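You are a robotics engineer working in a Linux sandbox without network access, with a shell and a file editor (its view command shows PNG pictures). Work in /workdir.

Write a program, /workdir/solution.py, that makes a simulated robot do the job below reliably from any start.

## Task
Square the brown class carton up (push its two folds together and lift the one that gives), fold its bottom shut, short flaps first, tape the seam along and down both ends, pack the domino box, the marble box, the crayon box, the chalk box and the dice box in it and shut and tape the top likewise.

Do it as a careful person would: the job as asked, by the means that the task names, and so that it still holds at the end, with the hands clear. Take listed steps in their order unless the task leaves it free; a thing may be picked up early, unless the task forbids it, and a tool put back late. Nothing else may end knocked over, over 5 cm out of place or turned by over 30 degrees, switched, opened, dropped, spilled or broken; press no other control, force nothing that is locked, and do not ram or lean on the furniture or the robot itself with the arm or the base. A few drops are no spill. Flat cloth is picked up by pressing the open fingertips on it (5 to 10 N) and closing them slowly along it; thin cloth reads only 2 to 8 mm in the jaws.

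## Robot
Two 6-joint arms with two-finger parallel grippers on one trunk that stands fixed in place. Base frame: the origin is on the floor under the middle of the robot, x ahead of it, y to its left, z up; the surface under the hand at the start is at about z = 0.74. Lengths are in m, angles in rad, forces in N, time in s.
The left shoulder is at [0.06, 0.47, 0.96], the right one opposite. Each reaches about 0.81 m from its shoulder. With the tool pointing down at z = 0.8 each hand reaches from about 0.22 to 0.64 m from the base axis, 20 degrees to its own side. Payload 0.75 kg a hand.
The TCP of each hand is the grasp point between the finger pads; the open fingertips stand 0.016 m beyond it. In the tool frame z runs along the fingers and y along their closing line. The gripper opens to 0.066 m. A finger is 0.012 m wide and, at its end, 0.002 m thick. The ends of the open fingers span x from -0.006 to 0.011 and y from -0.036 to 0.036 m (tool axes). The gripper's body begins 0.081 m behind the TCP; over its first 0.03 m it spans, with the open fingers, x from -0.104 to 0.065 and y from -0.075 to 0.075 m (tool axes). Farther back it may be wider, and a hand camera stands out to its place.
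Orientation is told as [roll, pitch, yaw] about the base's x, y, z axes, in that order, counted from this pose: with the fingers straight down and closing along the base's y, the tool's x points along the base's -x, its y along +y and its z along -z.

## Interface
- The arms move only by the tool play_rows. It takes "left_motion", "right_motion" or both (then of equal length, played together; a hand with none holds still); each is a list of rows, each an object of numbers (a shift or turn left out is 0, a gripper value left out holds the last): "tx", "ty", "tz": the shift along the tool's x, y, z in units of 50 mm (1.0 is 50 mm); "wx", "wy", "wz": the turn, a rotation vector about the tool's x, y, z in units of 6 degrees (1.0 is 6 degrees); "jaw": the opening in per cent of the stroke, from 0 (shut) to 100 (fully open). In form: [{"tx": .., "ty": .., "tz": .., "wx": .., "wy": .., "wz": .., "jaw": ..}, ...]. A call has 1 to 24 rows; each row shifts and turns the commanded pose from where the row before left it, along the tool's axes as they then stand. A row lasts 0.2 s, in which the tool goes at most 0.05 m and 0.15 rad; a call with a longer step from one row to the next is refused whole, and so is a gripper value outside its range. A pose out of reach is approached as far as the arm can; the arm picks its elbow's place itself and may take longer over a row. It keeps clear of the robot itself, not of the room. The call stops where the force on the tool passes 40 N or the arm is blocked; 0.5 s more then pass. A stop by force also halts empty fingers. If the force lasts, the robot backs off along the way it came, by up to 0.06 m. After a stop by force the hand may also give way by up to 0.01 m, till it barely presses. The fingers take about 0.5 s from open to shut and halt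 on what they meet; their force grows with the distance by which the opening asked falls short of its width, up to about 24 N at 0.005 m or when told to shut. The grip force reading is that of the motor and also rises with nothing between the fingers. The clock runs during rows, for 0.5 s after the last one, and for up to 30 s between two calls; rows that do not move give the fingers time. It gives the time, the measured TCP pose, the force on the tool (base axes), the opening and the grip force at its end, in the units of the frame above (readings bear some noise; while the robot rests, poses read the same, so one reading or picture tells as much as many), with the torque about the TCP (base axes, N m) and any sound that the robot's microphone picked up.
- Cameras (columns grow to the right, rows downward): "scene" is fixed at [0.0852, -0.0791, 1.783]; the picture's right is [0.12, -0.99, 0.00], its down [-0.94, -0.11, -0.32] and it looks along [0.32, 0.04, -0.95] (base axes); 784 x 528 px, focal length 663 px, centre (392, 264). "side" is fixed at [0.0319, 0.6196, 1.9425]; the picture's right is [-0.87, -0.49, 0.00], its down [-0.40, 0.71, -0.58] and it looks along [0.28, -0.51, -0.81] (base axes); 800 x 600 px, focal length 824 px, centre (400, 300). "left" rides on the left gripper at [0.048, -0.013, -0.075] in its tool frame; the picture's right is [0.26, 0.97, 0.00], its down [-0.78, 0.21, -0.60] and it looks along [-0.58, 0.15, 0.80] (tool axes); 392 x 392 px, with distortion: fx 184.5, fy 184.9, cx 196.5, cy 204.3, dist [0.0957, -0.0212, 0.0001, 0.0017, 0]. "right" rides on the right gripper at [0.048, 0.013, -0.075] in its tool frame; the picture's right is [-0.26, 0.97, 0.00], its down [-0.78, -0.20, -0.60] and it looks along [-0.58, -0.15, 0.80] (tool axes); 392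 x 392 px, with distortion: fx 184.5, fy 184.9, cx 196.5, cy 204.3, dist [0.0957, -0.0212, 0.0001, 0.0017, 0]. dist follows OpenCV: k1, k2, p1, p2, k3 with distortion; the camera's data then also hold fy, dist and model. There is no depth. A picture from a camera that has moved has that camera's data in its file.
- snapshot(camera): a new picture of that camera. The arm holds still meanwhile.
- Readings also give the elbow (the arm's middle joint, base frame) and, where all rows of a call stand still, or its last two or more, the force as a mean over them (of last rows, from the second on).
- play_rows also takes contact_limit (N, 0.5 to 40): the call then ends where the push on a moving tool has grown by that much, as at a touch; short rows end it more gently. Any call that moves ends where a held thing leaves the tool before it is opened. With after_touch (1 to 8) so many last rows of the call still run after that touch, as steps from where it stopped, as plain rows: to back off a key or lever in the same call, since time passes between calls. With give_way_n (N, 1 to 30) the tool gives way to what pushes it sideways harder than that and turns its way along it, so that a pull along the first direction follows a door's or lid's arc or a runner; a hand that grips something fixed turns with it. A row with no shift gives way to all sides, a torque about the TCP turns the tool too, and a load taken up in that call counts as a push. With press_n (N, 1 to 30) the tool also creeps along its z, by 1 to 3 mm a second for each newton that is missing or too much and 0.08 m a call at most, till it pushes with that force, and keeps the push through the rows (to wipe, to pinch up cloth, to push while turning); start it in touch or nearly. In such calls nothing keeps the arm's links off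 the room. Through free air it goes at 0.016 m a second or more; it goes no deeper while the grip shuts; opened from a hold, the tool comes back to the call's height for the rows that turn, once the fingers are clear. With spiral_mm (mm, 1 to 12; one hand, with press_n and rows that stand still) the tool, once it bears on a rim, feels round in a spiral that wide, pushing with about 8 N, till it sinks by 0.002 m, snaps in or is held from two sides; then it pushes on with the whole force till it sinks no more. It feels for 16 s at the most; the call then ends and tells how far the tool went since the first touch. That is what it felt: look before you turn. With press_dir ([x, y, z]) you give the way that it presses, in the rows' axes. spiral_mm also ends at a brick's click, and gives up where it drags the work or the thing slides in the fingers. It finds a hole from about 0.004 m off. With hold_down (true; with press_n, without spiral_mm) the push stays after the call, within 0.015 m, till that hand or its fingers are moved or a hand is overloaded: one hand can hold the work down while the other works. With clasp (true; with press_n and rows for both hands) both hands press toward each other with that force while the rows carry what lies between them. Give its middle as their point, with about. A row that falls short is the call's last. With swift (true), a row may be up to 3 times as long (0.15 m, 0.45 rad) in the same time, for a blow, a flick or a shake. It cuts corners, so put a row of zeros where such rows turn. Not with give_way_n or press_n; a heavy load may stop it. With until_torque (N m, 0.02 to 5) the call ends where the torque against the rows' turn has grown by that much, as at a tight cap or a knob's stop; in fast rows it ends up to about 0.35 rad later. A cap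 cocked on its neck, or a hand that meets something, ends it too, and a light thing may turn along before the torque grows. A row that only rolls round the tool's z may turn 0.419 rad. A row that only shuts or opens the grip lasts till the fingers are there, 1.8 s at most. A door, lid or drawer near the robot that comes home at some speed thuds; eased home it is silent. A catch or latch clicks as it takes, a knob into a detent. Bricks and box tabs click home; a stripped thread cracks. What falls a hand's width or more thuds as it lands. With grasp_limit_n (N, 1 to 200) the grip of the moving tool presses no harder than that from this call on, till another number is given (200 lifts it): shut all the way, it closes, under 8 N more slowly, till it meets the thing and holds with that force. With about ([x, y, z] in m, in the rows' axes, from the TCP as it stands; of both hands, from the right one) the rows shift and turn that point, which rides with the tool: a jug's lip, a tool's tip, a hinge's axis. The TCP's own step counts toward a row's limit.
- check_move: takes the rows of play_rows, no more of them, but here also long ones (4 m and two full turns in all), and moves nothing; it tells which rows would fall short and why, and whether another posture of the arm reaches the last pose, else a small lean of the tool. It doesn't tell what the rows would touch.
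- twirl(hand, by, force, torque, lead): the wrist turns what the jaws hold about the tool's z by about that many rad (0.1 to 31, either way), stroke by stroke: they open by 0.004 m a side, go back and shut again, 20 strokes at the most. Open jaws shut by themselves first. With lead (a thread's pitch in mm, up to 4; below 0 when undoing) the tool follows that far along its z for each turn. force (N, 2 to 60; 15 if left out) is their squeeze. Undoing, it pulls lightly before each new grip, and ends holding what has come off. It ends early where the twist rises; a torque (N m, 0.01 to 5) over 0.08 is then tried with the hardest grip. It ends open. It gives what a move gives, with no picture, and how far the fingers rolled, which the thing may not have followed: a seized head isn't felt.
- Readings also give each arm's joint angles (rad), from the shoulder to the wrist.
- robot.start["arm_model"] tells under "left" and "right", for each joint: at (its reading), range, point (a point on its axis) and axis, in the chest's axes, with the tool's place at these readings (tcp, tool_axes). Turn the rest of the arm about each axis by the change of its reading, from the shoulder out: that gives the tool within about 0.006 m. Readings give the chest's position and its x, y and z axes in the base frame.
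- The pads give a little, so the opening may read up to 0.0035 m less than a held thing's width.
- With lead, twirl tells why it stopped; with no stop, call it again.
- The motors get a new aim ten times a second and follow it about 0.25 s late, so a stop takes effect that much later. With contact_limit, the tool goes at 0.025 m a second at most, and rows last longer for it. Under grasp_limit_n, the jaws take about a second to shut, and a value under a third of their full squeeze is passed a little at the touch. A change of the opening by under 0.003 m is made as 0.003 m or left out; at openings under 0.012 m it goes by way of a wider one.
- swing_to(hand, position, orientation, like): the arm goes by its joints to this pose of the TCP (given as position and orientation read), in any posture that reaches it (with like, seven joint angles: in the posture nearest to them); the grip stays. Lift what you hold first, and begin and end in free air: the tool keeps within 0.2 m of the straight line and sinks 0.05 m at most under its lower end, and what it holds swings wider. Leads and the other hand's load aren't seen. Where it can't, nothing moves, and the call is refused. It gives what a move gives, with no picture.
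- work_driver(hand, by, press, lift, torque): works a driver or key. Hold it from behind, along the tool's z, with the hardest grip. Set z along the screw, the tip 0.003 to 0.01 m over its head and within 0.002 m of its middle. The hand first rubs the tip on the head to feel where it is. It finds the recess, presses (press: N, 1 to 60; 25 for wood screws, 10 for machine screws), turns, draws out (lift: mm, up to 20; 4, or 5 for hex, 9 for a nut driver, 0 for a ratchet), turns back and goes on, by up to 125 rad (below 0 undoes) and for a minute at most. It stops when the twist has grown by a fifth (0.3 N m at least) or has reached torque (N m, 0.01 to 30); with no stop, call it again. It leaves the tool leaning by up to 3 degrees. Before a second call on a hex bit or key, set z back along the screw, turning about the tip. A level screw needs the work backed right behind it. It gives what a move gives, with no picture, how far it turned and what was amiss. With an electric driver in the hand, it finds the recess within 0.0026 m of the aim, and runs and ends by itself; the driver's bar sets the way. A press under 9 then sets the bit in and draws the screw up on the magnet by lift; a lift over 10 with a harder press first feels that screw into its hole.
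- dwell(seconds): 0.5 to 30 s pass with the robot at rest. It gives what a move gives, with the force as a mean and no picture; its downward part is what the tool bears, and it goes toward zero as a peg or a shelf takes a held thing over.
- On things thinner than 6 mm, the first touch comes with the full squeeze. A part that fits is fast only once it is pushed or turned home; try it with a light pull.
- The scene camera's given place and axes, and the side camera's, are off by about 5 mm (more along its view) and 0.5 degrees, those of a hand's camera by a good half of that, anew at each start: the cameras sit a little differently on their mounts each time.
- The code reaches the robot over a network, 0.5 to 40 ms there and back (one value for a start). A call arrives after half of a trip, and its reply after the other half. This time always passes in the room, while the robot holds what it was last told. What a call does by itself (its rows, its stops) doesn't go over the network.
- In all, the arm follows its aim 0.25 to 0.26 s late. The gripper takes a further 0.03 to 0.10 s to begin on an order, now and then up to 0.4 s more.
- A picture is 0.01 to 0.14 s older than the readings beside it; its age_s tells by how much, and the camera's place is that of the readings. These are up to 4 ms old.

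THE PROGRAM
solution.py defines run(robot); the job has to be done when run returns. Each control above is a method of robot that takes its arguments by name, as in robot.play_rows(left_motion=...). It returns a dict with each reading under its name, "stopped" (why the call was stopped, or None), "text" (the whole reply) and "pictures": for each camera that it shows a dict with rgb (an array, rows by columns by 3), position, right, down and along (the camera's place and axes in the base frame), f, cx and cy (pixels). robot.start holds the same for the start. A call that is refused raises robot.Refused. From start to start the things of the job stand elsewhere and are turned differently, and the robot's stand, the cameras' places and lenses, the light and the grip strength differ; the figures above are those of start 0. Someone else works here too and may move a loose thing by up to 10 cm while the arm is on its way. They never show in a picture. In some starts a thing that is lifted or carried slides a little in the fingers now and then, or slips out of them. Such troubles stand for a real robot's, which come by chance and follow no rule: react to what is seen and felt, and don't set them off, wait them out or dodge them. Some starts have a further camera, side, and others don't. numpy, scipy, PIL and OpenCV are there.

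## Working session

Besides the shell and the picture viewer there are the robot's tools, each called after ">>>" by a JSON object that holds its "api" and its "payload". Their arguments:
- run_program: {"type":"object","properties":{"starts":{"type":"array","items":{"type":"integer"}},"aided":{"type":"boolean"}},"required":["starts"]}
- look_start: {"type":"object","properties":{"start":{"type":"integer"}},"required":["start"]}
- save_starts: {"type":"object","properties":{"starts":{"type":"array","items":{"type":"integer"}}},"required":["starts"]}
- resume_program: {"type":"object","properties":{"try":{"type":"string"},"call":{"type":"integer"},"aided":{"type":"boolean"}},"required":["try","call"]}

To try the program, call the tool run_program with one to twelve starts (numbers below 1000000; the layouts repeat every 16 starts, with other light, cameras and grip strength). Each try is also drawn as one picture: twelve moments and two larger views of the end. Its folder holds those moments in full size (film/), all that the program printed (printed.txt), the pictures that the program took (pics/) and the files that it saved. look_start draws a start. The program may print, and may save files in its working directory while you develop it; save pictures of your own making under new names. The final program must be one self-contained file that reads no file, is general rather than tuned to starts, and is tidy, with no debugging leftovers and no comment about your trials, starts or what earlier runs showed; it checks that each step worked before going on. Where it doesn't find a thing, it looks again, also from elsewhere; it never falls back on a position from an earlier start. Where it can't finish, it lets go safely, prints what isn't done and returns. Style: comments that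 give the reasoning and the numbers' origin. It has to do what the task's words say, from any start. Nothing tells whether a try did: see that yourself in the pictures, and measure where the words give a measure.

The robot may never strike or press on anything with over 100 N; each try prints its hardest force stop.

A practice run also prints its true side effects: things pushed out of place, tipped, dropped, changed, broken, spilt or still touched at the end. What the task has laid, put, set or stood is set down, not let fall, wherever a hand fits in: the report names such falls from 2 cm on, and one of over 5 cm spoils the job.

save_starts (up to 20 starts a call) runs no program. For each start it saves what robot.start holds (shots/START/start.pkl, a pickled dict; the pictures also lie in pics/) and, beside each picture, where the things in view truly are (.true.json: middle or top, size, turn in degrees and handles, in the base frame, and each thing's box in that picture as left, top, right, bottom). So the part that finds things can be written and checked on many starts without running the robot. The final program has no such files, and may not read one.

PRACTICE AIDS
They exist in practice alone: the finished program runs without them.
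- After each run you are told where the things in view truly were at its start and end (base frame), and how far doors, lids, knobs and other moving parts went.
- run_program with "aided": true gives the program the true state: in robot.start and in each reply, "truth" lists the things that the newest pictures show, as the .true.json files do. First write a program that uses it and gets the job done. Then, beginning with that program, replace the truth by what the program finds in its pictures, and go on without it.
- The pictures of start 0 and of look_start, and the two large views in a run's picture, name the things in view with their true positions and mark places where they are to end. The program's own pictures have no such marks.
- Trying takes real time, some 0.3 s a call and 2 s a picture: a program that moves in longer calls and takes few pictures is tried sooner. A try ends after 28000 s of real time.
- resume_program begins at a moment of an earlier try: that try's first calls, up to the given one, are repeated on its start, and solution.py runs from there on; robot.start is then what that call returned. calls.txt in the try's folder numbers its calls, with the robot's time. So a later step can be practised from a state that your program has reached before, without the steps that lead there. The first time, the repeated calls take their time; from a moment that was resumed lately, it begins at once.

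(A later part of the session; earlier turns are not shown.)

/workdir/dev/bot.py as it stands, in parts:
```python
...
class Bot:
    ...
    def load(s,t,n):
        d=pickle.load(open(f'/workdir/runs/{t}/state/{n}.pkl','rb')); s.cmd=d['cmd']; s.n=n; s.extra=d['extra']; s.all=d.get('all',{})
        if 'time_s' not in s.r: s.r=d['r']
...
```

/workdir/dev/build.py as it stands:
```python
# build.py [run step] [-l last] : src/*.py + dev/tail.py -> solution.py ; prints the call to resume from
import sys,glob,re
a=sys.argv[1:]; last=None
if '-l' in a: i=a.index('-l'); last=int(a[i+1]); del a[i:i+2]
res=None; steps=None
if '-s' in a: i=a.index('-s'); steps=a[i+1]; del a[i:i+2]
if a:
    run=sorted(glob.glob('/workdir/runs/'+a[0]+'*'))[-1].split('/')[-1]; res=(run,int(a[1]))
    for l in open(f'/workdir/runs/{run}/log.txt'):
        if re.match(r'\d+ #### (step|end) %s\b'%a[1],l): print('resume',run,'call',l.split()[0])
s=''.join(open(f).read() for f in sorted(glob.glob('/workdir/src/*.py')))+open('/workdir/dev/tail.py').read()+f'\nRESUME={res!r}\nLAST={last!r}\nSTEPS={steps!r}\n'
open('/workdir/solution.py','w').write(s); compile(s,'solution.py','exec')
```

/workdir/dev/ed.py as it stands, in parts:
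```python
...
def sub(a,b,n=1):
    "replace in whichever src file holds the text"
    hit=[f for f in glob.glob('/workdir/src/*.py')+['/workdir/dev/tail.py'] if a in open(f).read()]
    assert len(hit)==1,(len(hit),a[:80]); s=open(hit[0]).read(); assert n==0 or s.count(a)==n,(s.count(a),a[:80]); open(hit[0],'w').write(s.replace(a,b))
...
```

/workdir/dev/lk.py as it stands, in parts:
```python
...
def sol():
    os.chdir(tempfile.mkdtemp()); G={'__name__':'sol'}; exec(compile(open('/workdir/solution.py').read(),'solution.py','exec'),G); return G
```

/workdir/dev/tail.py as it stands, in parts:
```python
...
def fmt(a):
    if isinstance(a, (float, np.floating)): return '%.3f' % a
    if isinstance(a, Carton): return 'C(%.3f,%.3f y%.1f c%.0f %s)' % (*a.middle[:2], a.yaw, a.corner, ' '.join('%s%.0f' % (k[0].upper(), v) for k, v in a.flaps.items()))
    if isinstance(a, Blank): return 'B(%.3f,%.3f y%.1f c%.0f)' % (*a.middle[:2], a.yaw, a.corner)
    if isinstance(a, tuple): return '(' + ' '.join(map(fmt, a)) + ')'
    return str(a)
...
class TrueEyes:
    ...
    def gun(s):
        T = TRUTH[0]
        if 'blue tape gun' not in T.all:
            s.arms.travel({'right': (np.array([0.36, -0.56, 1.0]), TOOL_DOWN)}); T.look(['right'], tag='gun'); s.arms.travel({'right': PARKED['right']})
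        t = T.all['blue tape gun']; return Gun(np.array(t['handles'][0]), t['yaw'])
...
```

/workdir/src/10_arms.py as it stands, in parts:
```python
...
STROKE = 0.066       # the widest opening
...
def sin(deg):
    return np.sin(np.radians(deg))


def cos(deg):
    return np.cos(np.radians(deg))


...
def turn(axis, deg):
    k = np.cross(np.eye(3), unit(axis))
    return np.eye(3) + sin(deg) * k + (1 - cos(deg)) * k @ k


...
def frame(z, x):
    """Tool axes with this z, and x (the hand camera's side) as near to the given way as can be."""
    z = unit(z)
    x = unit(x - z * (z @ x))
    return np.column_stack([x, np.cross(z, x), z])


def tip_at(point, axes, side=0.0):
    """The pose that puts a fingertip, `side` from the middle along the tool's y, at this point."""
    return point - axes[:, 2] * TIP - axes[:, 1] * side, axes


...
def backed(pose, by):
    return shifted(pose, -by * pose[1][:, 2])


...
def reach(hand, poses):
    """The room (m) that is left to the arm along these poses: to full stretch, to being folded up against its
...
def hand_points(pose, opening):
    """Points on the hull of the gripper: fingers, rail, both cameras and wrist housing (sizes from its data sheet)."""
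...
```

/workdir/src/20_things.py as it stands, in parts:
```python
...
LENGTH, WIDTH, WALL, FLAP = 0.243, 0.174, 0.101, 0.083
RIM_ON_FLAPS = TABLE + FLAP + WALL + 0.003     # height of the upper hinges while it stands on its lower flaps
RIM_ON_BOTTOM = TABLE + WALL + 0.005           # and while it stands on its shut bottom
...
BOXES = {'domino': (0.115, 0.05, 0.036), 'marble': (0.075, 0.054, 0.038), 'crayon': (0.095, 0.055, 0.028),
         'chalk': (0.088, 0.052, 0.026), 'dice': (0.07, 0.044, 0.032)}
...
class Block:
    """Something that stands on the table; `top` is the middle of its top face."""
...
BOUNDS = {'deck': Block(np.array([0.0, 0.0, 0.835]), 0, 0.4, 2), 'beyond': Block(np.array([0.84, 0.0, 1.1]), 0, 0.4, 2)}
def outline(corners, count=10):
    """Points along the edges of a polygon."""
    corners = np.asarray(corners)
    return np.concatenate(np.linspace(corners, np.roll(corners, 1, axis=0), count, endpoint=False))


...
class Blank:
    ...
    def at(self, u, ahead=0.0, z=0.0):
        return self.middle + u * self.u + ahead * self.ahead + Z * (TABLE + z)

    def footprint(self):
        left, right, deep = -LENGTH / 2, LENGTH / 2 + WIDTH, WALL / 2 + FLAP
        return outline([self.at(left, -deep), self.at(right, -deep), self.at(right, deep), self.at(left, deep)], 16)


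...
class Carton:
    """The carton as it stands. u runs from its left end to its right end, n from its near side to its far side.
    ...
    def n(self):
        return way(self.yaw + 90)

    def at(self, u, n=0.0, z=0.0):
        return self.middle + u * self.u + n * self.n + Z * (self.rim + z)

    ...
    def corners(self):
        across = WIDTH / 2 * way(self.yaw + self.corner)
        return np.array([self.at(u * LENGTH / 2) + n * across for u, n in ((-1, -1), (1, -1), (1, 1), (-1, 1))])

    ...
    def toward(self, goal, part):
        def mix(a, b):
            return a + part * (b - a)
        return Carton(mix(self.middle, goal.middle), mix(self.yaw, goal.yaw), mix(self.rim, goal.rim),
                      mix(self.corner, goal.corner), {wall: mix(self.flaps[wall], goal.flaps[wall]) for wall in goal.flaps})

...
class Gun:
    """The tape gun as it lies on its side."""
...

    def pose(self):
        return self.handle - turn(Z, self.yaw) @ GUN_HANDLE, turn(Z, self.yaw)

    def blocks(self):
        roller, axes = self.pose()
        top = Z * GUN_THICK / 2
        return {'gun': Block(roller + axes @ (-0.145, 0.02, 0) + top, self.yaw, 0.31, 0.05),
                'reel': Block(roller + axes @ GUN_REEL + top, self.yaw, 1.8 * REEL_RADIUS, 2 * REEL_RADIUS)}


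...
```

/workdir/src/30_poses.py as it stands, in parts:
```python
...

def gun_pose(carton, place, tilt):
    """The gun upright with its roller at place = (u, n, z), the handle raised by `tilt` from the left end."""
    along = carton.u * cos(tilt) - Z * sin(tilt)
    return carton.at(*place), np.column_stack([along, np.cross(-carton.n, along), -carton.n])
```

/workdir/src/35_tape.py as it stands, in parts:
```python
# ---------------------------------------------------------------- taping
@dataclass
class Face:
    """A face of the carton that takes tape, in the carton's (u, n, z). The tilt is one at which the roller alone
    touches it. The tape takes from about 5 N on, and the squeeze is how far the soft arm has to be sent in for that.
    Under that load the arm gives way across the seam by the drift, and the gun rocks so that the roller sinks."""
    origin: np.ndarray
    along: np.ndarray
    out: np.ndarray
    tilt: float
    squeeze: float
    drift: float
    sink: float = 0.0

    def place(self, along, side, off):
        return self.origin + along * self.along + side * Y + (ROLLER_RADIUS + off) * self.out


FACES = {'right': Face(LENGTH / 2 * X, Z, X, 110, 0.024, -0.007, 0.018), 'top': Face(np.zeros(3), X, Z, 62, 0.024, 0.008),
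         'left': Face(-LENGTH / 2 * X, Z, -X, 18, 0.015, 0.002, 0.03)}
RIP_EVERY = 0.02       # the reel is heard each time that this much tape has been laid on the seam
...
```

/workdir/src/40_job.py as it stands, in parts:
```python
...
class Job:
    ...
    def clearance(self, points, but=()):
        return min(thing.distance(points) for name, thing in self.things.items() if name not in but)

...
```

View /workdir/v/m.png

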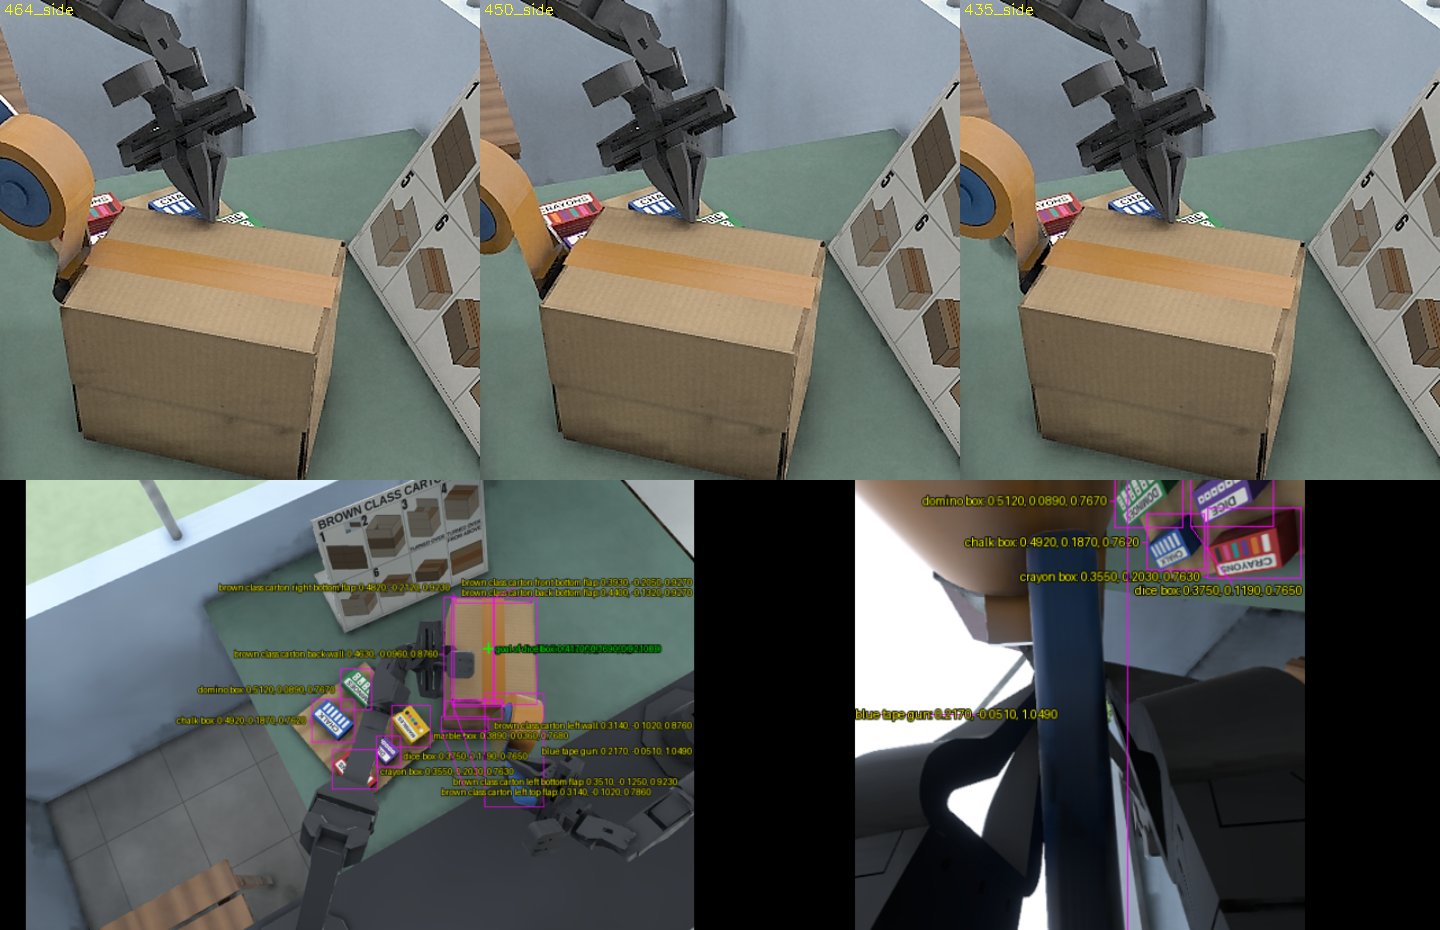

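```bash
cd /workdir; ls shots/0 shots/0/pics; python3 - <<'E'
import cv2,json,glob
a=cv2.imread('runs/071_start12/pics/004_right.png')[140:260,160:280]
a=cv2.resize(a,(500,500),interpolation=cv2.INTER_CUBIC)
ims=[a]
for s in (0,3):
  f=sorted(glob.glob(f'shots/{s}/**/*scene*.true.json',recursive=True))[0]
  t=json.load(open(f)); 
  g=[x for x in (t if isinstance(t,list) else t['things']) if 'gun' in x['name']][0]; print(g)
  x0,y0,x1,y1=[int(v) for v in g['box']]
  b=cv2.imread(f.replace('.true.json','.png'))
  cx,cy=(x0+x1)//2,(y0+y1)//2
  ims.append(cv2.resize(b[max(0,cy-90):cy+90,max(0,cx-90):cx+90],(500,500),interpolation=cv2.INTER_CUBIC))
cv2.imwrite('v/m.png',cv2.hconcat(ims))
E
```

```text
shots/0:
pics
start.pkl

shots/0/pics:
000_left.json
000_left.png
000_left.true.json
000_right.json
000_right.png
000_right.true.json
000_scene.json
000_scene.png
000_scene.true.json
000_side.json
000_side.png
000_side.true.jsonTraceback (most recent call last):
  File "<stdin>", line 8, in <module>
IndexError: list index out of range
```

```bash
cd /workdir; python3 - <<'E'
import cv2,json,glob
a=cv2.imread('runs/071_start12/pics/004_right.png')[140:260,160:280]
a=cv2.resize(a,(500,500),interpolation=cv2.INTER_CUBIC)
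ims=[a]
for f in sorted(glob.glob('shots/*/pics/*s*e.true.json')):
  t=json.load(open(f)); t=t if isinstance(t,list) else t['things']
  g=[x for x in t if 'gun' in x['name']]
  if not g: continue
  g=g[0]; x0,y0,x1,y1=[int(v) for v in g['box']]
  b=cv2.imread(f.replace('.true.json','.png'))
  if max(x1-x0,y1-y0)<190 or x0<5 or y0<5 or x1>b.shape[1]-5 or y1>b.shape[0]-5: continue
  cx,cy=(x0+x1)//2,(y0+y1)//2; print(f,g['box'])
  ims.append(cv2.resize(b[max(0,cy-120):cy+120,max(0,cx-120):cx+120],(500,500),interpolation=cv2.INTER_CUBIC))
  if len(ims)==3: break
cv2.imwrite('v/m.png',cv2.hconcat(ims))
E
```

```text
(no output)
```

View /workdir/v/m.png

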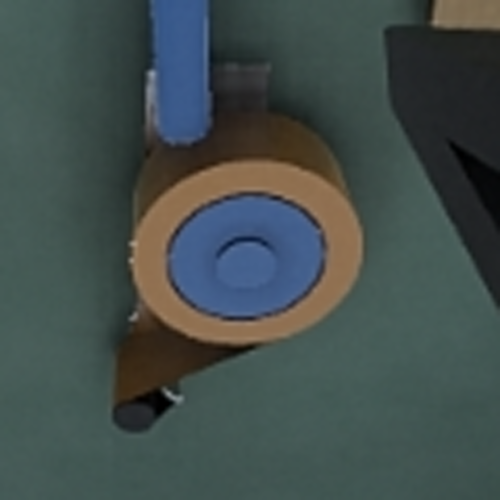

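```bash
cd /workdir; cat dev/dry.py dev/dry2.py dev/lk.py dev/ed.py; python3 -c "
import json;L=json.load(open('dev/layouts.json'))
for k,v in L.items():
    print(k,[(n[:6],[round(x,2) for x in t['centre'][:2]],round(t['yaw'])) for n,t in v.items() if 'box' in n or 'board' in n])
"
```

```text
# dry run of solution.py with perfect tracking: catches reach and limit errors
import sys,os,pickle,runpy,tempfile; sys.path.insert(0,'/workdir/dev')
from kin import *
import json,glob
class Fake:
    class Refused(Exception): pass
    def __init__(s,run=None,n=None,start=0):
        s.start=pickle.load(open(f'/workdir/shots/{start}/start.pkl','rb')); s.r=dict(s.start); s.truth={}
        fs=glob.glob(f'/workdir/shots/{start}/pics/*.true.json')
        for f in fs: s.truth.update({t['name']:t for t in json.load(open(f))['things']})
        s.truth.setdefault('blue tape gun',{'name': 'blue tape gun', 'centre': [0.452, -0.559, 0.769], 'yaw': 10.0, 'tilt': 0, 'handles': [[0.363, -0.592, 0.769]]})
        s.cmd={h:(np.array(s.r[h+'_position']),Rot.from_euler('xyz',s.r[h+'_orientation']).as_matrix()@R0) for h in SH}
        if run:
            d=pickle.load(open(f'/workdir/runs/{run}/state/{n}.pkl','rb')); s.r.update(d['r']); s.cmd=dict(d['cmd']); s.start=dict(s.r); s.truth.update(d.get('all',{}))
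        s.start['truth']=list(s.truth.values())
    def out(s): return dict(s.r,text='',stopped=None,truth=list(s.truth.values()),pictures={k:s.r.get('pictures',{}).get(k) for k in ('scene','side','left','right')})
    def play_rows(s,**k):
        for h in SH:
            for r in k.get(h+'_motion') or []:
                p,R=s.cmd[h]; p=p+R@np.array([r.get(x,0) for x in ('tx','ty','tz')])*0.05; R=R@Rot.from_rotvec(np.radians(6)*np.array([r.get(x,0) for x in ('wx','wy','wz')])).as_matrix(); s.cmd[h]=p,R
                q0=np.array(s.r[h+'_joint angles'])[[0,1,3,4,5,6]]; q=min(ik_all(h,p,R),key=lambda x:np.abs(wrap(x-q0)).sum()); q=q0+wrap(q-q0)
                if np.abs(q-q0).max()>0.5: print('JUMP',h,q0,q)
                s.r[h+'_joint angles']=list(np.insert(q,2,0)); s.r[h+'_position']=list(p); s.r[h+'_orientation']=list(Rot.from_matrix(R@R0).as_euler('xyz'))
        return s.out()
    def __getattr__(s,n): return lambda **k:s.out()
if __name__=='__main__':
    import re,io,contextlib
    src=open('/workdir/solution.py').read(); m=re.search(r"b\.load\('(\w+)',(\d+)\)",src)
    os.environ['DRY']='1'; os.chdir(tempfile.mkdtemp()); buf=io.StringIO()
    with contextlib.redirect_stdout(buf): runpy.run_path('/workdir/solution.py')['run'](Fake(*(m.groups() if m else ())))
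    print([l for l in buf.getvalue().split('\n') if 'JUMP' in l][:5],'dry ok')
# dry run of the built solution.py on all layouts with perfect arms and eyes that confirm the guess
import sys,os,pickle,json,glob,tempfile,time,numpy as np
os.environ['DRY']='1'; src=open('/workdir/solution.py').read(); LAY=json.load(open('/workdir/dev/layouts.json'))
def dry(s):
    os.chdir(tempfile.mkdtemp()); G={'__name__':'sol'}; exec(compile(src,'solution.py','exec'),G); G['RESUME']=None
    from scipy.spatial.transform import Rotation as Rot
    L=LAY[str(s)]; H=G['HANDS']
    class Fake:
        class Refused(Exception): pass
        def __init__(f):
            f.r=dict(pickle.load(open(f'/workdir/shots/{s}/start.pkl','rb'))); f.start=dict(f.r)
            f.cmd={h:(np.array(f.r[h+'_position']),Rot.from_euler('xyz',f.r[h+'_orientation']).as_matrix()@G['TOOL_DOWN']) for h in H}; f.n=0
        def out(f): return dict(f.r,text='',stopped=None)
        def play_rows(f,**k):
            for h in H:
                for r in k.get(h+'_motion') or []:
                    p,R=f.cmd[h]; p=p+R@np.array([r[x] for x in ('tx','ty','tz')])*0.05; R=R@Rot.from_rotvec(np.radians(6)*np.array([r[x] for x in ('wx','wy','wz')])).as_matrix(); f.cmd[h]=p,R
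                    q0=np.array(f.r[h+'_joint angles'])[[0,1,3,4,5,6]]; q=G['inverse'](h,(p,R),q0)
                    if np.abs(q-q0).max()>0.5 or (q<G['JOINT_LOW']).any() or (q>G['JOINT_HIGH']).any(): G['note']('JUMP',h,q0,q)
                    f.r[h+'_joint angles']=list(np.insert(q,2,0)); f.r[h+'_position']=list(p); f.r[h+'_orientation']=list(Rot.from_matrix(R@G['TOOL_DOWN']).as_euler('xyz'))
                    if 'jaw' in r: f.r[h+'_grip_width']=max(0.003,r['jaw']*0.00066)
                f.n+=1; f.r[h+'_contact_force']=[0,-30*(f.n%6==0),10*f.n]
            f.r['time_s']+=0.5+0.2*len(next(iter(k.values())))
            return f.out()
        def dwell(f,seconds): f.r['time_s']+=seconds; return f.out()
    class E:
        def __init__(e,arms): e.b=None
        def goods(e):
            o={n:G['Block'](np.array([*L[n][:2],0.749+z[2]]),L[n][2],*z[:2]) for n,z in G['BOXES'].items()}
            o['board']=G['Block'](np.array([*L['board'][:2],0.749]),L['board'][2],0.24,0.26); return o
        def gun(e): return G['Gun'](np.array([*L['gun'][:2],0.769]),L['gun'][2])
        def blank(e): return SL[0] if SL else G['Blank'](np.array([*L['carton'][:2],0]),L['carton'][2])
        def tube(e,g): return G['replace'](e.blank(),corner=45)
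        def carton(e,g): return g
    SL=[]; n0=G['note']
    def note(*a):
        if a[0]=='slide': SL.append(a[2])
        if a[0] not in('push','down'): n0(*a)
    G['Job'].note=staticmethod(note); G['Eyes']=E; t=time.time(); G['run'](Fake())
    ls=open('log.txt').read().split('\n'); print(s,'%.0fs'%(time.time()-t),' | '.join(l.split(' ',1)[1].replace(' L0 R0 N0 F0','') for l in ls if l and '####' not in l)[:int(os.environ.get('W',420))])
for s in (map(int,sys.argv[1:]) if sys.argv[1:] else range(16)): dry(s)
import pickle,glob,os,sys,tempfile
def looks(run):
    run=sorted(glob.glob('/workdir/runs/'+run+'*'))[-1]
    return [pickle.load(open(f,'rb')) for f in sorted(glob.glob(run+'/looks/*.pkl'),key=lambda f:int(os.path.basename(f)[:-4]))]
def sol():
    os.chdir(tempfile.mkdtemp()); G={'__name__':'sol'}; exec(compile(open('/workdir/solution.py').read(),'solution.py','exec'),G); return G
import glob
def sub(a,b,n=1):
    "replace in whichever src file holds the text"
    hit=[f for f in glob.glob('/workdir/src/*.py')+['/workdir/dev/tail.py'] if a in open(f).read()]
    assert len(hit)==1,(len(hit),a[:80]); s=open(hit[0]).read(); assert n==0 or s.count(a)==n,(s.count(a),a[:80]); open(hit[0],'w').write(s.replace(a,b))
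def swap(start,end,new):
    "replace from the text start up to (not including) the text end"
    hit=[f for f in glob.glob('/workdir/src/*.py')+['/workdir/dev/tail.py'] if start in open(f).read()]
    assert len(hit)==1,(len(hit),start); s=open(hit[0]).read(); assert s.count(start)==1,start; i=s.index(start); j=s.index(end,i+1) if end else len(s); open(hit[0],'w').write(s[:i]+new+s[j:])Traceback (most recent call last):
  File "<string>", line 4, in <module>
    print(k,[(n[:6],[round(x,2) for x in t['centre'][:2]],round(t['yaw'])) for n,t in v.items() if 'box' in n or 'board' in n])
                                         ~^^^^^^^^^^
TypeError: list indices must be integers or slices, not str
```

```bash
cd /workdir; python3 -c "
import json;L=json.load(open('dev/layouts.json'))
for k,v in L.items():
    print(k,' '.join('%s(%.2f,%.2f,%d)'%(n[:3],*t[:3]) for n,t in v.items()))
"
```

```text
0 dom(0.54,0.15,0) mar(0.41,0.13,-7) cra(0.42,0.30,-5) cha(0.55,0.25,2) dic(0.42,0.21,-1) car(0.39,-0.09,-76) boa(0.48,0.21,-93) gun(0.36,-0.59,10)
1 dom(0.64,0.07,-27) mar(0.51,0.11,-34) cra(0.60,0.26,-32) cha(0.69,0.16,-25) dic(0.56,0.18,-28) car(0.47,-0.18,-106) boa(0.60,0.16,63) gun(0.48,-0.59,12)
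2 dom(0.42,0.09,-89) mar(0.40,0.22,-96) cra(0.57,0.21,-94) cha(0.52,0.08,-87) dic(0.49,0.21,-90) car(0.40,-0.17,-92) boa(0.48,0.16,1) gun(0.43,-0.57,-39)
3 dom(0.53,0.34,161) mar(0.66,0.32,154) cra(0.60,0.16,156) cha(0.49,0.25,163) dic(0.63,0.24,160) car(0.43,-0.06,-119) boa(0.58,0.26,251) gun(0.39,-0.48,13)
4 dom(0.55,0.31,123) mar(0.64,0.21,116) cra(0.49,0.13,118) cha(0.47,0.26,125) dic(0.57,0.17,122) car(0.43,-0.12,-82) boa(0.54,0.22,213) gun(0.42,-0.51,3)
5 dom(0.44,0.15,-155) mar(0.55,0.22,-162) cra(0.61,0.06,-160) cha(0.47,0.05,-153) dic(0.58,0.14,-156) car(0.37,-0.25,-68) boa(0.53,0.12,-65) gun(0.39,-0.68,5)
6 dom(0.51,0.30,164) mar(0.64,0.29,157) cra(0.58,0.13,159) cha(0.47,0.21,166) dic(0.61,0.21,163) car(0.43,-0.07,-87) boa(0.56,0.23,254) gun(0.45,-0.51,-15)
7 dom(0.43,0.23,-107) mar(0.45,0.36,-114) cra(0.61,0.30,-112) cha(0.52,0.19,-105) dic(0.53,0.33,-108) car(0.36,-0.09,-81) boa(0.51,0.28,-17) gun(0.41,-0.46,-7)
8 dom(0.45,0.25,175) mar(0.58,0.26,168) cra(0.56,0.09,170) cha(0.43,0.15,177) dic(0.57,0.18,174) car(0.44,-0.16,-100) boa(0.52,0.19,265) gun(0.45,-0.49,-5)
9 dom(0.45,0.27,131) mar(0.55,0.18,124) cra(0.41,0.08,126) cha(0.37,0.21,133) dic(0.48,0.14,130) car(0.41,-0.15,-70) boa(0.44,0.19,38) gun(0.35,-0.62,26)
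10 dom(0.53,0.04,-16) mar(0.40,0.06,-23) cra(0.45,0.22,-21) cha(0.56,0.13,-14) dic(0.43,0.13,-17) car(0.47,-0.20,-63) boa(0.49,0.11,-109) gun(0.40,-0.62,3)
11 dom(0.59,0.09,-6) mar(0.45,0.09,-13) cra(0.48,0.25,-11) cha(0.60,0.19,-4) dic(0.47,0.17,-7) car(0.43,-0.12,-102) boa(0.53,0.16,-99) gun(0.41,-0.48,-26)
12 dom(0.51,0.09,15) mar(0.39,0.04,8) cra(0.35,0.20,10) cha(0.49,0.19,17) dic(0.38,0.12,14) car(0.40,-0.16,-101) boa(0.42,0.13,105) gun(0.40,-0.56,-14)
13 dom(0.38,0.27,-96) mar(0.38,0.40,-103) cra(0.54,0.38,-101) cha(0.48,0.25,-94) dic(0.46,0.39,-97) car(0.41,-0.04,-62) boa(0.45,0.32,171) gun(0.47,-0.47,-8)
14 dom(0.38,0.20,-174) mar(0.51,0.23,179) cra(0.52,0.06,-179) cha(0.39,0.10,-172) dic(0.51,0.15,-175) car(0.39,-0.14,-107) boa(0.45,0.14,93) gun(0.32,-0.53,-9)
15 dom(0.48,0.33,138) mar(0.59,0.25,131) cra(0.47,0.13,133) cha(0.41,0.26,140) dic(0.53,0.20,137) car(0.44,-0.09,-98) boa(0.48,0.24,45) gun(0.35,-0.48,-11)
```

```bash
cd /workdir; cp -r src /workdir/dev/src_ctx8; python3 - <<'E'
import sys; sys.path.insert(0,'dev')
from ed import *
sub('''def gun_pose(carton, place, tilt):''','''@dataclass
class Clasp:
    """Both open fingertips of a hand on a wall, in the carton's own axes. `out` is the wall's normal, and the hand's
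    body stands off it by `pitch`, toward a side that is `roll` from the top. `camera` is 1 with the camera on that side."""
    out: np.ndarray
    height: float
    pitch: float
    roll: float
    camera: int

    def pose(self, box, squeeze):
        """As the carton rolls over, the pitch goes through zero, so the hand's body stays the upper part."""
        side, pitch = turn(self.out, self.roll) @ Z, self.pitch * box[1][2, 2]
        axes = frame(-self.out * cos(pitch) - side * sin(pitch), self.camera * side)
        point, axes = tip_at(self.out * (abs(self.out @ (LENGTH, WIDTH, 0)) / 2 + 0.002 - squeeze) + Z * self.height, axes)
        return box[0] + box[1] @ point, box[1] @ axes


def gun_pose(carton, place, tilt):''')
sub('''    def footprint(self):
        return outline(self.corners()''','''    def pose(self):
        return self.at(0, z=-WALL / 2), turn(Z, self.yaw)

    def footprint(self):
        return outline(self.corners()''')
E
python3 dev/build.py; cat > dev/clasp1.py <<'E'
import sys,json; sys.path.insert(0,'/workdir/dev')
from lk import *
G=sol(); globals().update({k:v for k,v in G.items() if not k.startswith('__')})
LAY=json.load(open('/workdir/dev/layouts.json'))
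def job(s):
    j=object.__new__(Job); L=LAY[str(s)]; j.things=dict(BOUNDS)
    j.things.update({n:Block(np.array([*L[n][:2],0.749+z[2]]),L[n][2],*z[:2]) for n,z in BOXES.items()})
    j.things['board']=Block(np.array([*L['board'][:2],0.749]),L['board'][2],0.24,0.26)
    j.gun=Gun(np.array([*L['gun'][:2],0.769]),L['gun'][2]); j.things.update(j.gun.blocks()); return j
def room(j,hand,c,path):
    ps=[backed(c.pose(path[0],-0.025),0.04)]+[c.pose(b,0.0) for b in path]+[backed(c.pose(path[-1],-0.025),0.04)]
    return min(reach(hand,ps),j.clearance(np.vstack([hand_points(p,STROKE) for p in ps]),['beyond']))
if __name__=='__main__':
  j=job(12)
  for rim in (RIM_ON_FLAPS,RIM_ON_BOTTOM):
    for y in (-0.14,-0.17,-0.2):
      for y0,y1 in ((-42,-132),(-132,-222),(-42,48),(48,138)):
        a,b=Carton(np.array([0.385,y,0]),y0,rim),Carton(np.array([0.385,y,0]),y1,rim)
        path=[a.toward(b,p).pose() for p in np.linspace(0,1,5)]; best=None
        for out in (X,-X,Y,-Y):
            r=[max(((room(j,h,Clasp(out*k,0.005,p,ro,ca),path),p,ro,ca) for p in (60,70) for ro in (0,20,-20,40,-40) for ca in (1,-1))) for h,k in (('left',1),('right',-1))]
            if best is None or min(r)>min(best[0]): best=r,out
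        print('%.2f'%rim,y,y0,y1,fmt(tuple(best[0])),best[1])
E
python3 dev/clasp1.py
```

```text
0.93 -0.14 -42 -132 ((0.010 70 -20 -1) (0.049 70 0 -1)) [-1. -0. -0.]
0.93 -0.14 -132 -222 ((0.007 60 -20 -1) (0.064 70 0 -1)) [-0. -1. -0.]
0.93 -0.14 -42 48 ((0.007 60 -20 -1) (0.064 70 0 -1)) [0. 1. 0.]
0.93 -0.14 48 138 ((0.010 70 -20 -1) (0.049 70 0 -1)) [1. 0. 0.]
0.93 -0.17 -42 -132 ((-0.003 60 -40 1) (0.057 70 0 -1)) [-1. -0. -0.]
0.93 -0.17 -132 -222 ((-0.007 60 -40 -1) (0.068 70 0 -1)) [-0. -1. -0.]
0.93 -0.17 -42 48 ((-0.007 60 -40 -1) (0.068 70 0 -1)) [0. 1. 0.]
0.93 -0.17 48 138 ((-0.003 60 -40 1) (0.057 70 0 -1)) [1. 0. 0.]
0.93 -0.2 -42 -132 ((-0.010 60 -40 -1) (0.064 70 0 -1)) [-1. -0. -0.]
0.93 -0.2 -132 -222 ((-0.036 60 -40 -1) (0.068 70 0 -1)) [-0. -1. -0.]
0.93 -0.2 -42 48 ((-0.036 60 -40 -1) (0.068 70 0 -1)) [0. 1. 0.]
0.93 -0.2 48 138 ((-0.010 60 -40 -1) (0.064 70 0 -1)) [1. 0. 0.]
0.85 -0.14 -42 -132 ((0.006 70 -20 -1) (0.001 70 0 1)) [-1. -0. -0.]
0.85 -0.14 -132 -222 ((0.016 70 -20 -1) (0.011 70 0 -1)) [-0. -1. -0.]
0.85 -0.14 -42 48 ((0.016 70 -20 -1) (0.011 70 0 -1)) [0. 1. 0.]
0.85 -0.14 48 138 ((0.006 70 -20 -1) (0.001 70 0 1)) [1. 0. 0.]
0.85 -0.17 -42 -132 ((-0.005 60 -20 -1) (0.007 70 -20 1)) [-1. -0. -0.]
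0.85 -0.17 -132 -222 ((-0.007 70 -20 -1) (0.022 70 -20 1)) [-0. -1. -0.]
0.85 -0.17 -42 48 ((-0.007 70 -20 -1) (0.022 70 -20 1)) [0. 1. 0.]
0.85 -0.17 48 138 ((-0.005 60 -20 -1) (0.007 70 -20 1)) [1. 0. 0.]
0.85 -0.2 -42 -132 ((-0.025 70 -20 -1) (0.016 70 -20 1)) [-1. -0. -0.]
0.85 -0.2 -132 -222 ((-0.030 60 -20 -1) (0.033 70 -20 1)) [-0. -1. -0.]
0.85 -0.2 -42 48 ((-0.030 60 -20 -1) (0.033 70 -20 1)) [0. 1. 0.]
0.85 -0.2 48 138 ((-0.025 70 -20 -1) (0.016 70 -20 1)) [1. 0. 0.]
```

```bash
cd /workdir; cat > dev/clasp2.py <<'E'
from clasp1 import *
j=job(12); j.things=dict(BOUNDS)
for rim in (RIM_ON_FLAPS,RIM_ON_BOTTOM):
  for x,y in ((0.375,-0.165),(0.36,-0.15),(0.39,-0.13)):
    for out,off in ((Y,90),(X,0)):
      for p in (65,80):
        line=[]
        for ro in (-45,-25,0,25):
          ok=[b for b in range(20,230,5) if max(reach('left',[Clasp(out,0.015,p,ro,ca).pose(Carton(np.array([x,y,0]),b-off,rim).pose(),0)]) for ca in (1,-1))>0.012]
          line.append((ro,min(ok),max(ok)) if ok else (ro,None))
        print('%.2f'%rim,x,y,'long' if off else 'end',p,line)
E
cd dev; python3 clasp2.py
```

```text
0.93 0.375 -0.165 long 65 [(-45, 30, 125), (-25, 50, 130), (0, 80, 150), (25, 100, 180)]
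0.93 0.375 -0.165 long 80 [(-45, 25, 110), (-25, 55, 105), (0, None), (25, 125, 175)]
0.93 0.375 -0.165 end 65 [(-45, 35, 135), (-25, 50, 140), (0, 75, 160), (25, 90, 185)]
0.93 0.375 -0.165 end 80 [(-45, 30, 120), (-25, 50, 125), (0, 90, 140), (25, 110, 180)]
0.93 0.36 -0.15 long 65 [(-45, 25, 130), (-25, 45, 140), (0, 75, 160), (25, 95, 185)]
0.93 0.36 -0.15 long 80 [(-45, 20, 115), (-25, 45, 115), (0, 100, 135), (25, 115, 190)]
0.93 0.36 -0.15 end 65 [(-45, 30, 135), (-25, 45, 145), (0, 70, 165), (25, 85, 185)]
0.93 0.36 -0.15 end 80 [(-45, 20, 125), (-25, 45, 130), (0, 80, 150), (25, 100, 190)]
0.93 0.39 -0.13 long 65 [(-45, 30, 135), (-25, 45, 140), (0, 75, 165), (25, 95, 190)]
0.93 0.39 -0.13 long 80 [(-45, 20, 120), (-25, 45, 120), (0, 95, 140), (25, 115, 195)]
0.93 0.39 -0.13 end 65 [(-45, 30, 140), (-25, 45, 150), (0, 70, 170), (25, 90, 190)]
0.93 0.39 -0.13 end 80 [(-45, 25, 130), (-25, 45, 135), (0, 80, 155), (25, 105, 195)]
0.85 0.375 -0.165 long 65 [(-45, 30, 125), (-25, 50, 135), (0, 75, 155), (25, 95, 185)]
0.85 0.375 -0.165 long 80 [(-45, 25, 110), (-25, 50, 115), (0, 105, 125), (25, 120, 185)]
0.85 0.375 -0.165 end 65 [(-45, 35, 135), (-25, 45, 145), (0, 70, 160), (25, 90, 185)]
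0.85 0.375 -0.165 end 80 [(-45, 25, 120), (-25, 45, 130), (0, 85, 150), (25, 105, 185)]
0.85 0.36 -0.15 long 65 [(-45, 25, 130), (-25, 40, 140), (0, 70, 165), (25, 90, 190)]
0.85 0.36 -0.15 long 80 [(-45, 20, 115), (-25, 40, 125), (0, 85, 145), (25, 110, 195)]
0.85 0.36 -0.15 end 65 [(-45, 30, 135), (-25, 40, 150), (0, 65, 165), (25, 85, 190)]
0.85 0.36 -0.15 end 80 [(-45, 20, 125), (-25, 40, 135), (0, 75, 160), (25, 95, 195)]
0.85 0.39 -0.13 long 65 [(-45, 30, 135), (-25, 45, 145), (0, 70, 165), (25, 90, 195)]
0.85 0.39 -0.13 long 80 [(-45, 20, 120), (-25, 40, 125), (0, 85, 150), (25, 110, 200)]
0.85 0.39 -0.13 end 65 [(-45, 30, 140), (-25, 45, 150), (0, 65, 170), (25, 85, 195)]
0.85 0.39 -0.13 end 80 [(-45, 20, 130), (-25, 40, 140), (0, 75, 165), (25, 100, 195)]
```

```bash
cd /workdir; cat > dev/clasp3.py <<'E'
from clasp1 import *
import itertools
def over_path(start,goal,via,out,sense):
    p0,A0=start.pose(); p1,A1=goal.pose(); pv,Av=via.pose(); F=turn(out,180)
    path=[(p0,A0),(p0+0.04*Z,A0)]
    path+=[(pv,Av@turn(out,sense*a)) for a in range(0,181,20)]
    return path+[(p1+0.06*Z,A1@F),(p1,A1@F)]
j=job(12)
for out,off in ((Y,90),(-X,180)):
  for x,y in ((0.385,-0.165),(0.40,-0.19)):
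    for beta in (70,85,100,115,130):
      s=Carton(np.array([x,y,0]),beta-off,RIM_ON_FLAPS); g=replace(s,rim=RIM_ON_BOTTOM); v=Carton(np.array([0.4,-0.08,0]),90-off,1.03)
      res=[]
      for sense in (1,-1):
        path=over_path(s,g,v,out,sense)
        res.append(tuple(max((room(j,h,Clasp(out*k,-0.03,40,ro,-1),path),ro) for ro in (0,20,-20)) for h,k in (('left',1),('right',-1))))
      print('long' if off==90 else 'end',x,y,beta,fmt(tuple(res)))
E
cd dev; python3 clasp3.py
```

```text
long 0.385 -0.165 70 (((0.023 0) (0.071 -20)) ((-0.229 20) (-0.440 -20)))
long 0.385 -0.165 85 (((0.023 0) (0.085 0)) ((-0.292 20) (-0.419 -20)))
long 0.385 -0.165 100 (((0.022 20) (0.074 0)) ((-0.309 20) (-0.409 -20)))
long 0.385 -0.165 115 (((0.019 20) (0.083 -20)) ((0.002 -20) (-0.406 -20)))
long 0.385 -0.165 130 (((-0.342 -20) (0.071 0)) ((0.001 0) (-0.406 -20)))
long 0.4 -0.19 70 (((-0.001 0) (0.075 0)) ((-0.229 20) (-0.436 -20)))
long 0.4 -0.19 85 (((0.023 0) (0.072 0)) ((-0.270 20) (-0.418 -20)))
long 0.4 -0.19 100 (((0.023 0) (0.053 0)) ((-0.286 20) (-0.410 -20)))
long 0.4 -0.19 115 (((0.020 20) (0.066 -20)) ((0.000 -20) (-0.408 -20)))
long 0.4 -0.19 130 (((-0.342 -20) (0.059 20)) ((0.003 0) (-0.409 -20)))
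end 0.385 -0.165 70 (((0.028 0) (0.059 -20)) ((-0.244 20) (-0.449 -20)))
end 0.385 -0.165 85 (((0.032 0) (0.064 0)) ((-0.309 20) (-0.427 -20)))
end 0.385 -0.165 100 (((0.025 20) (0.051 0)) ((-0.331 20) (-0.415 -20)))
end 0.385 -0.165 115 (((0.022 20) (0.062 -20)) ((0.002 -20) (-0.410 -20)))
end 0.385 -0.165 130 (((-0.340 -20) (0.072 20)) ((-0.005 0) (-0.407 -20)))
end 0.4 -0.19 70 (((0.012 0) (0.060 0)) ((-0.244 20) (-0.445 -20)))
end 0.4 -0.19 85 (((0.029 0) (0.048 0)) ((-0.289 20) (-0.425 -20)))
end 0.4 -0.19 100 (((0.026 20) (0.047 20)) ((-0.310 20) (-0.416 -20)))
end 0.4 -0.19 115 (((0.020 20) (0.051 -20)) ((0.001 -20) (-0.412 -20)))
end 0.4 -0.19 130 (((-0.319 -20) (0.072 20)) ((0.001 0) (-0.409 -20)))
```

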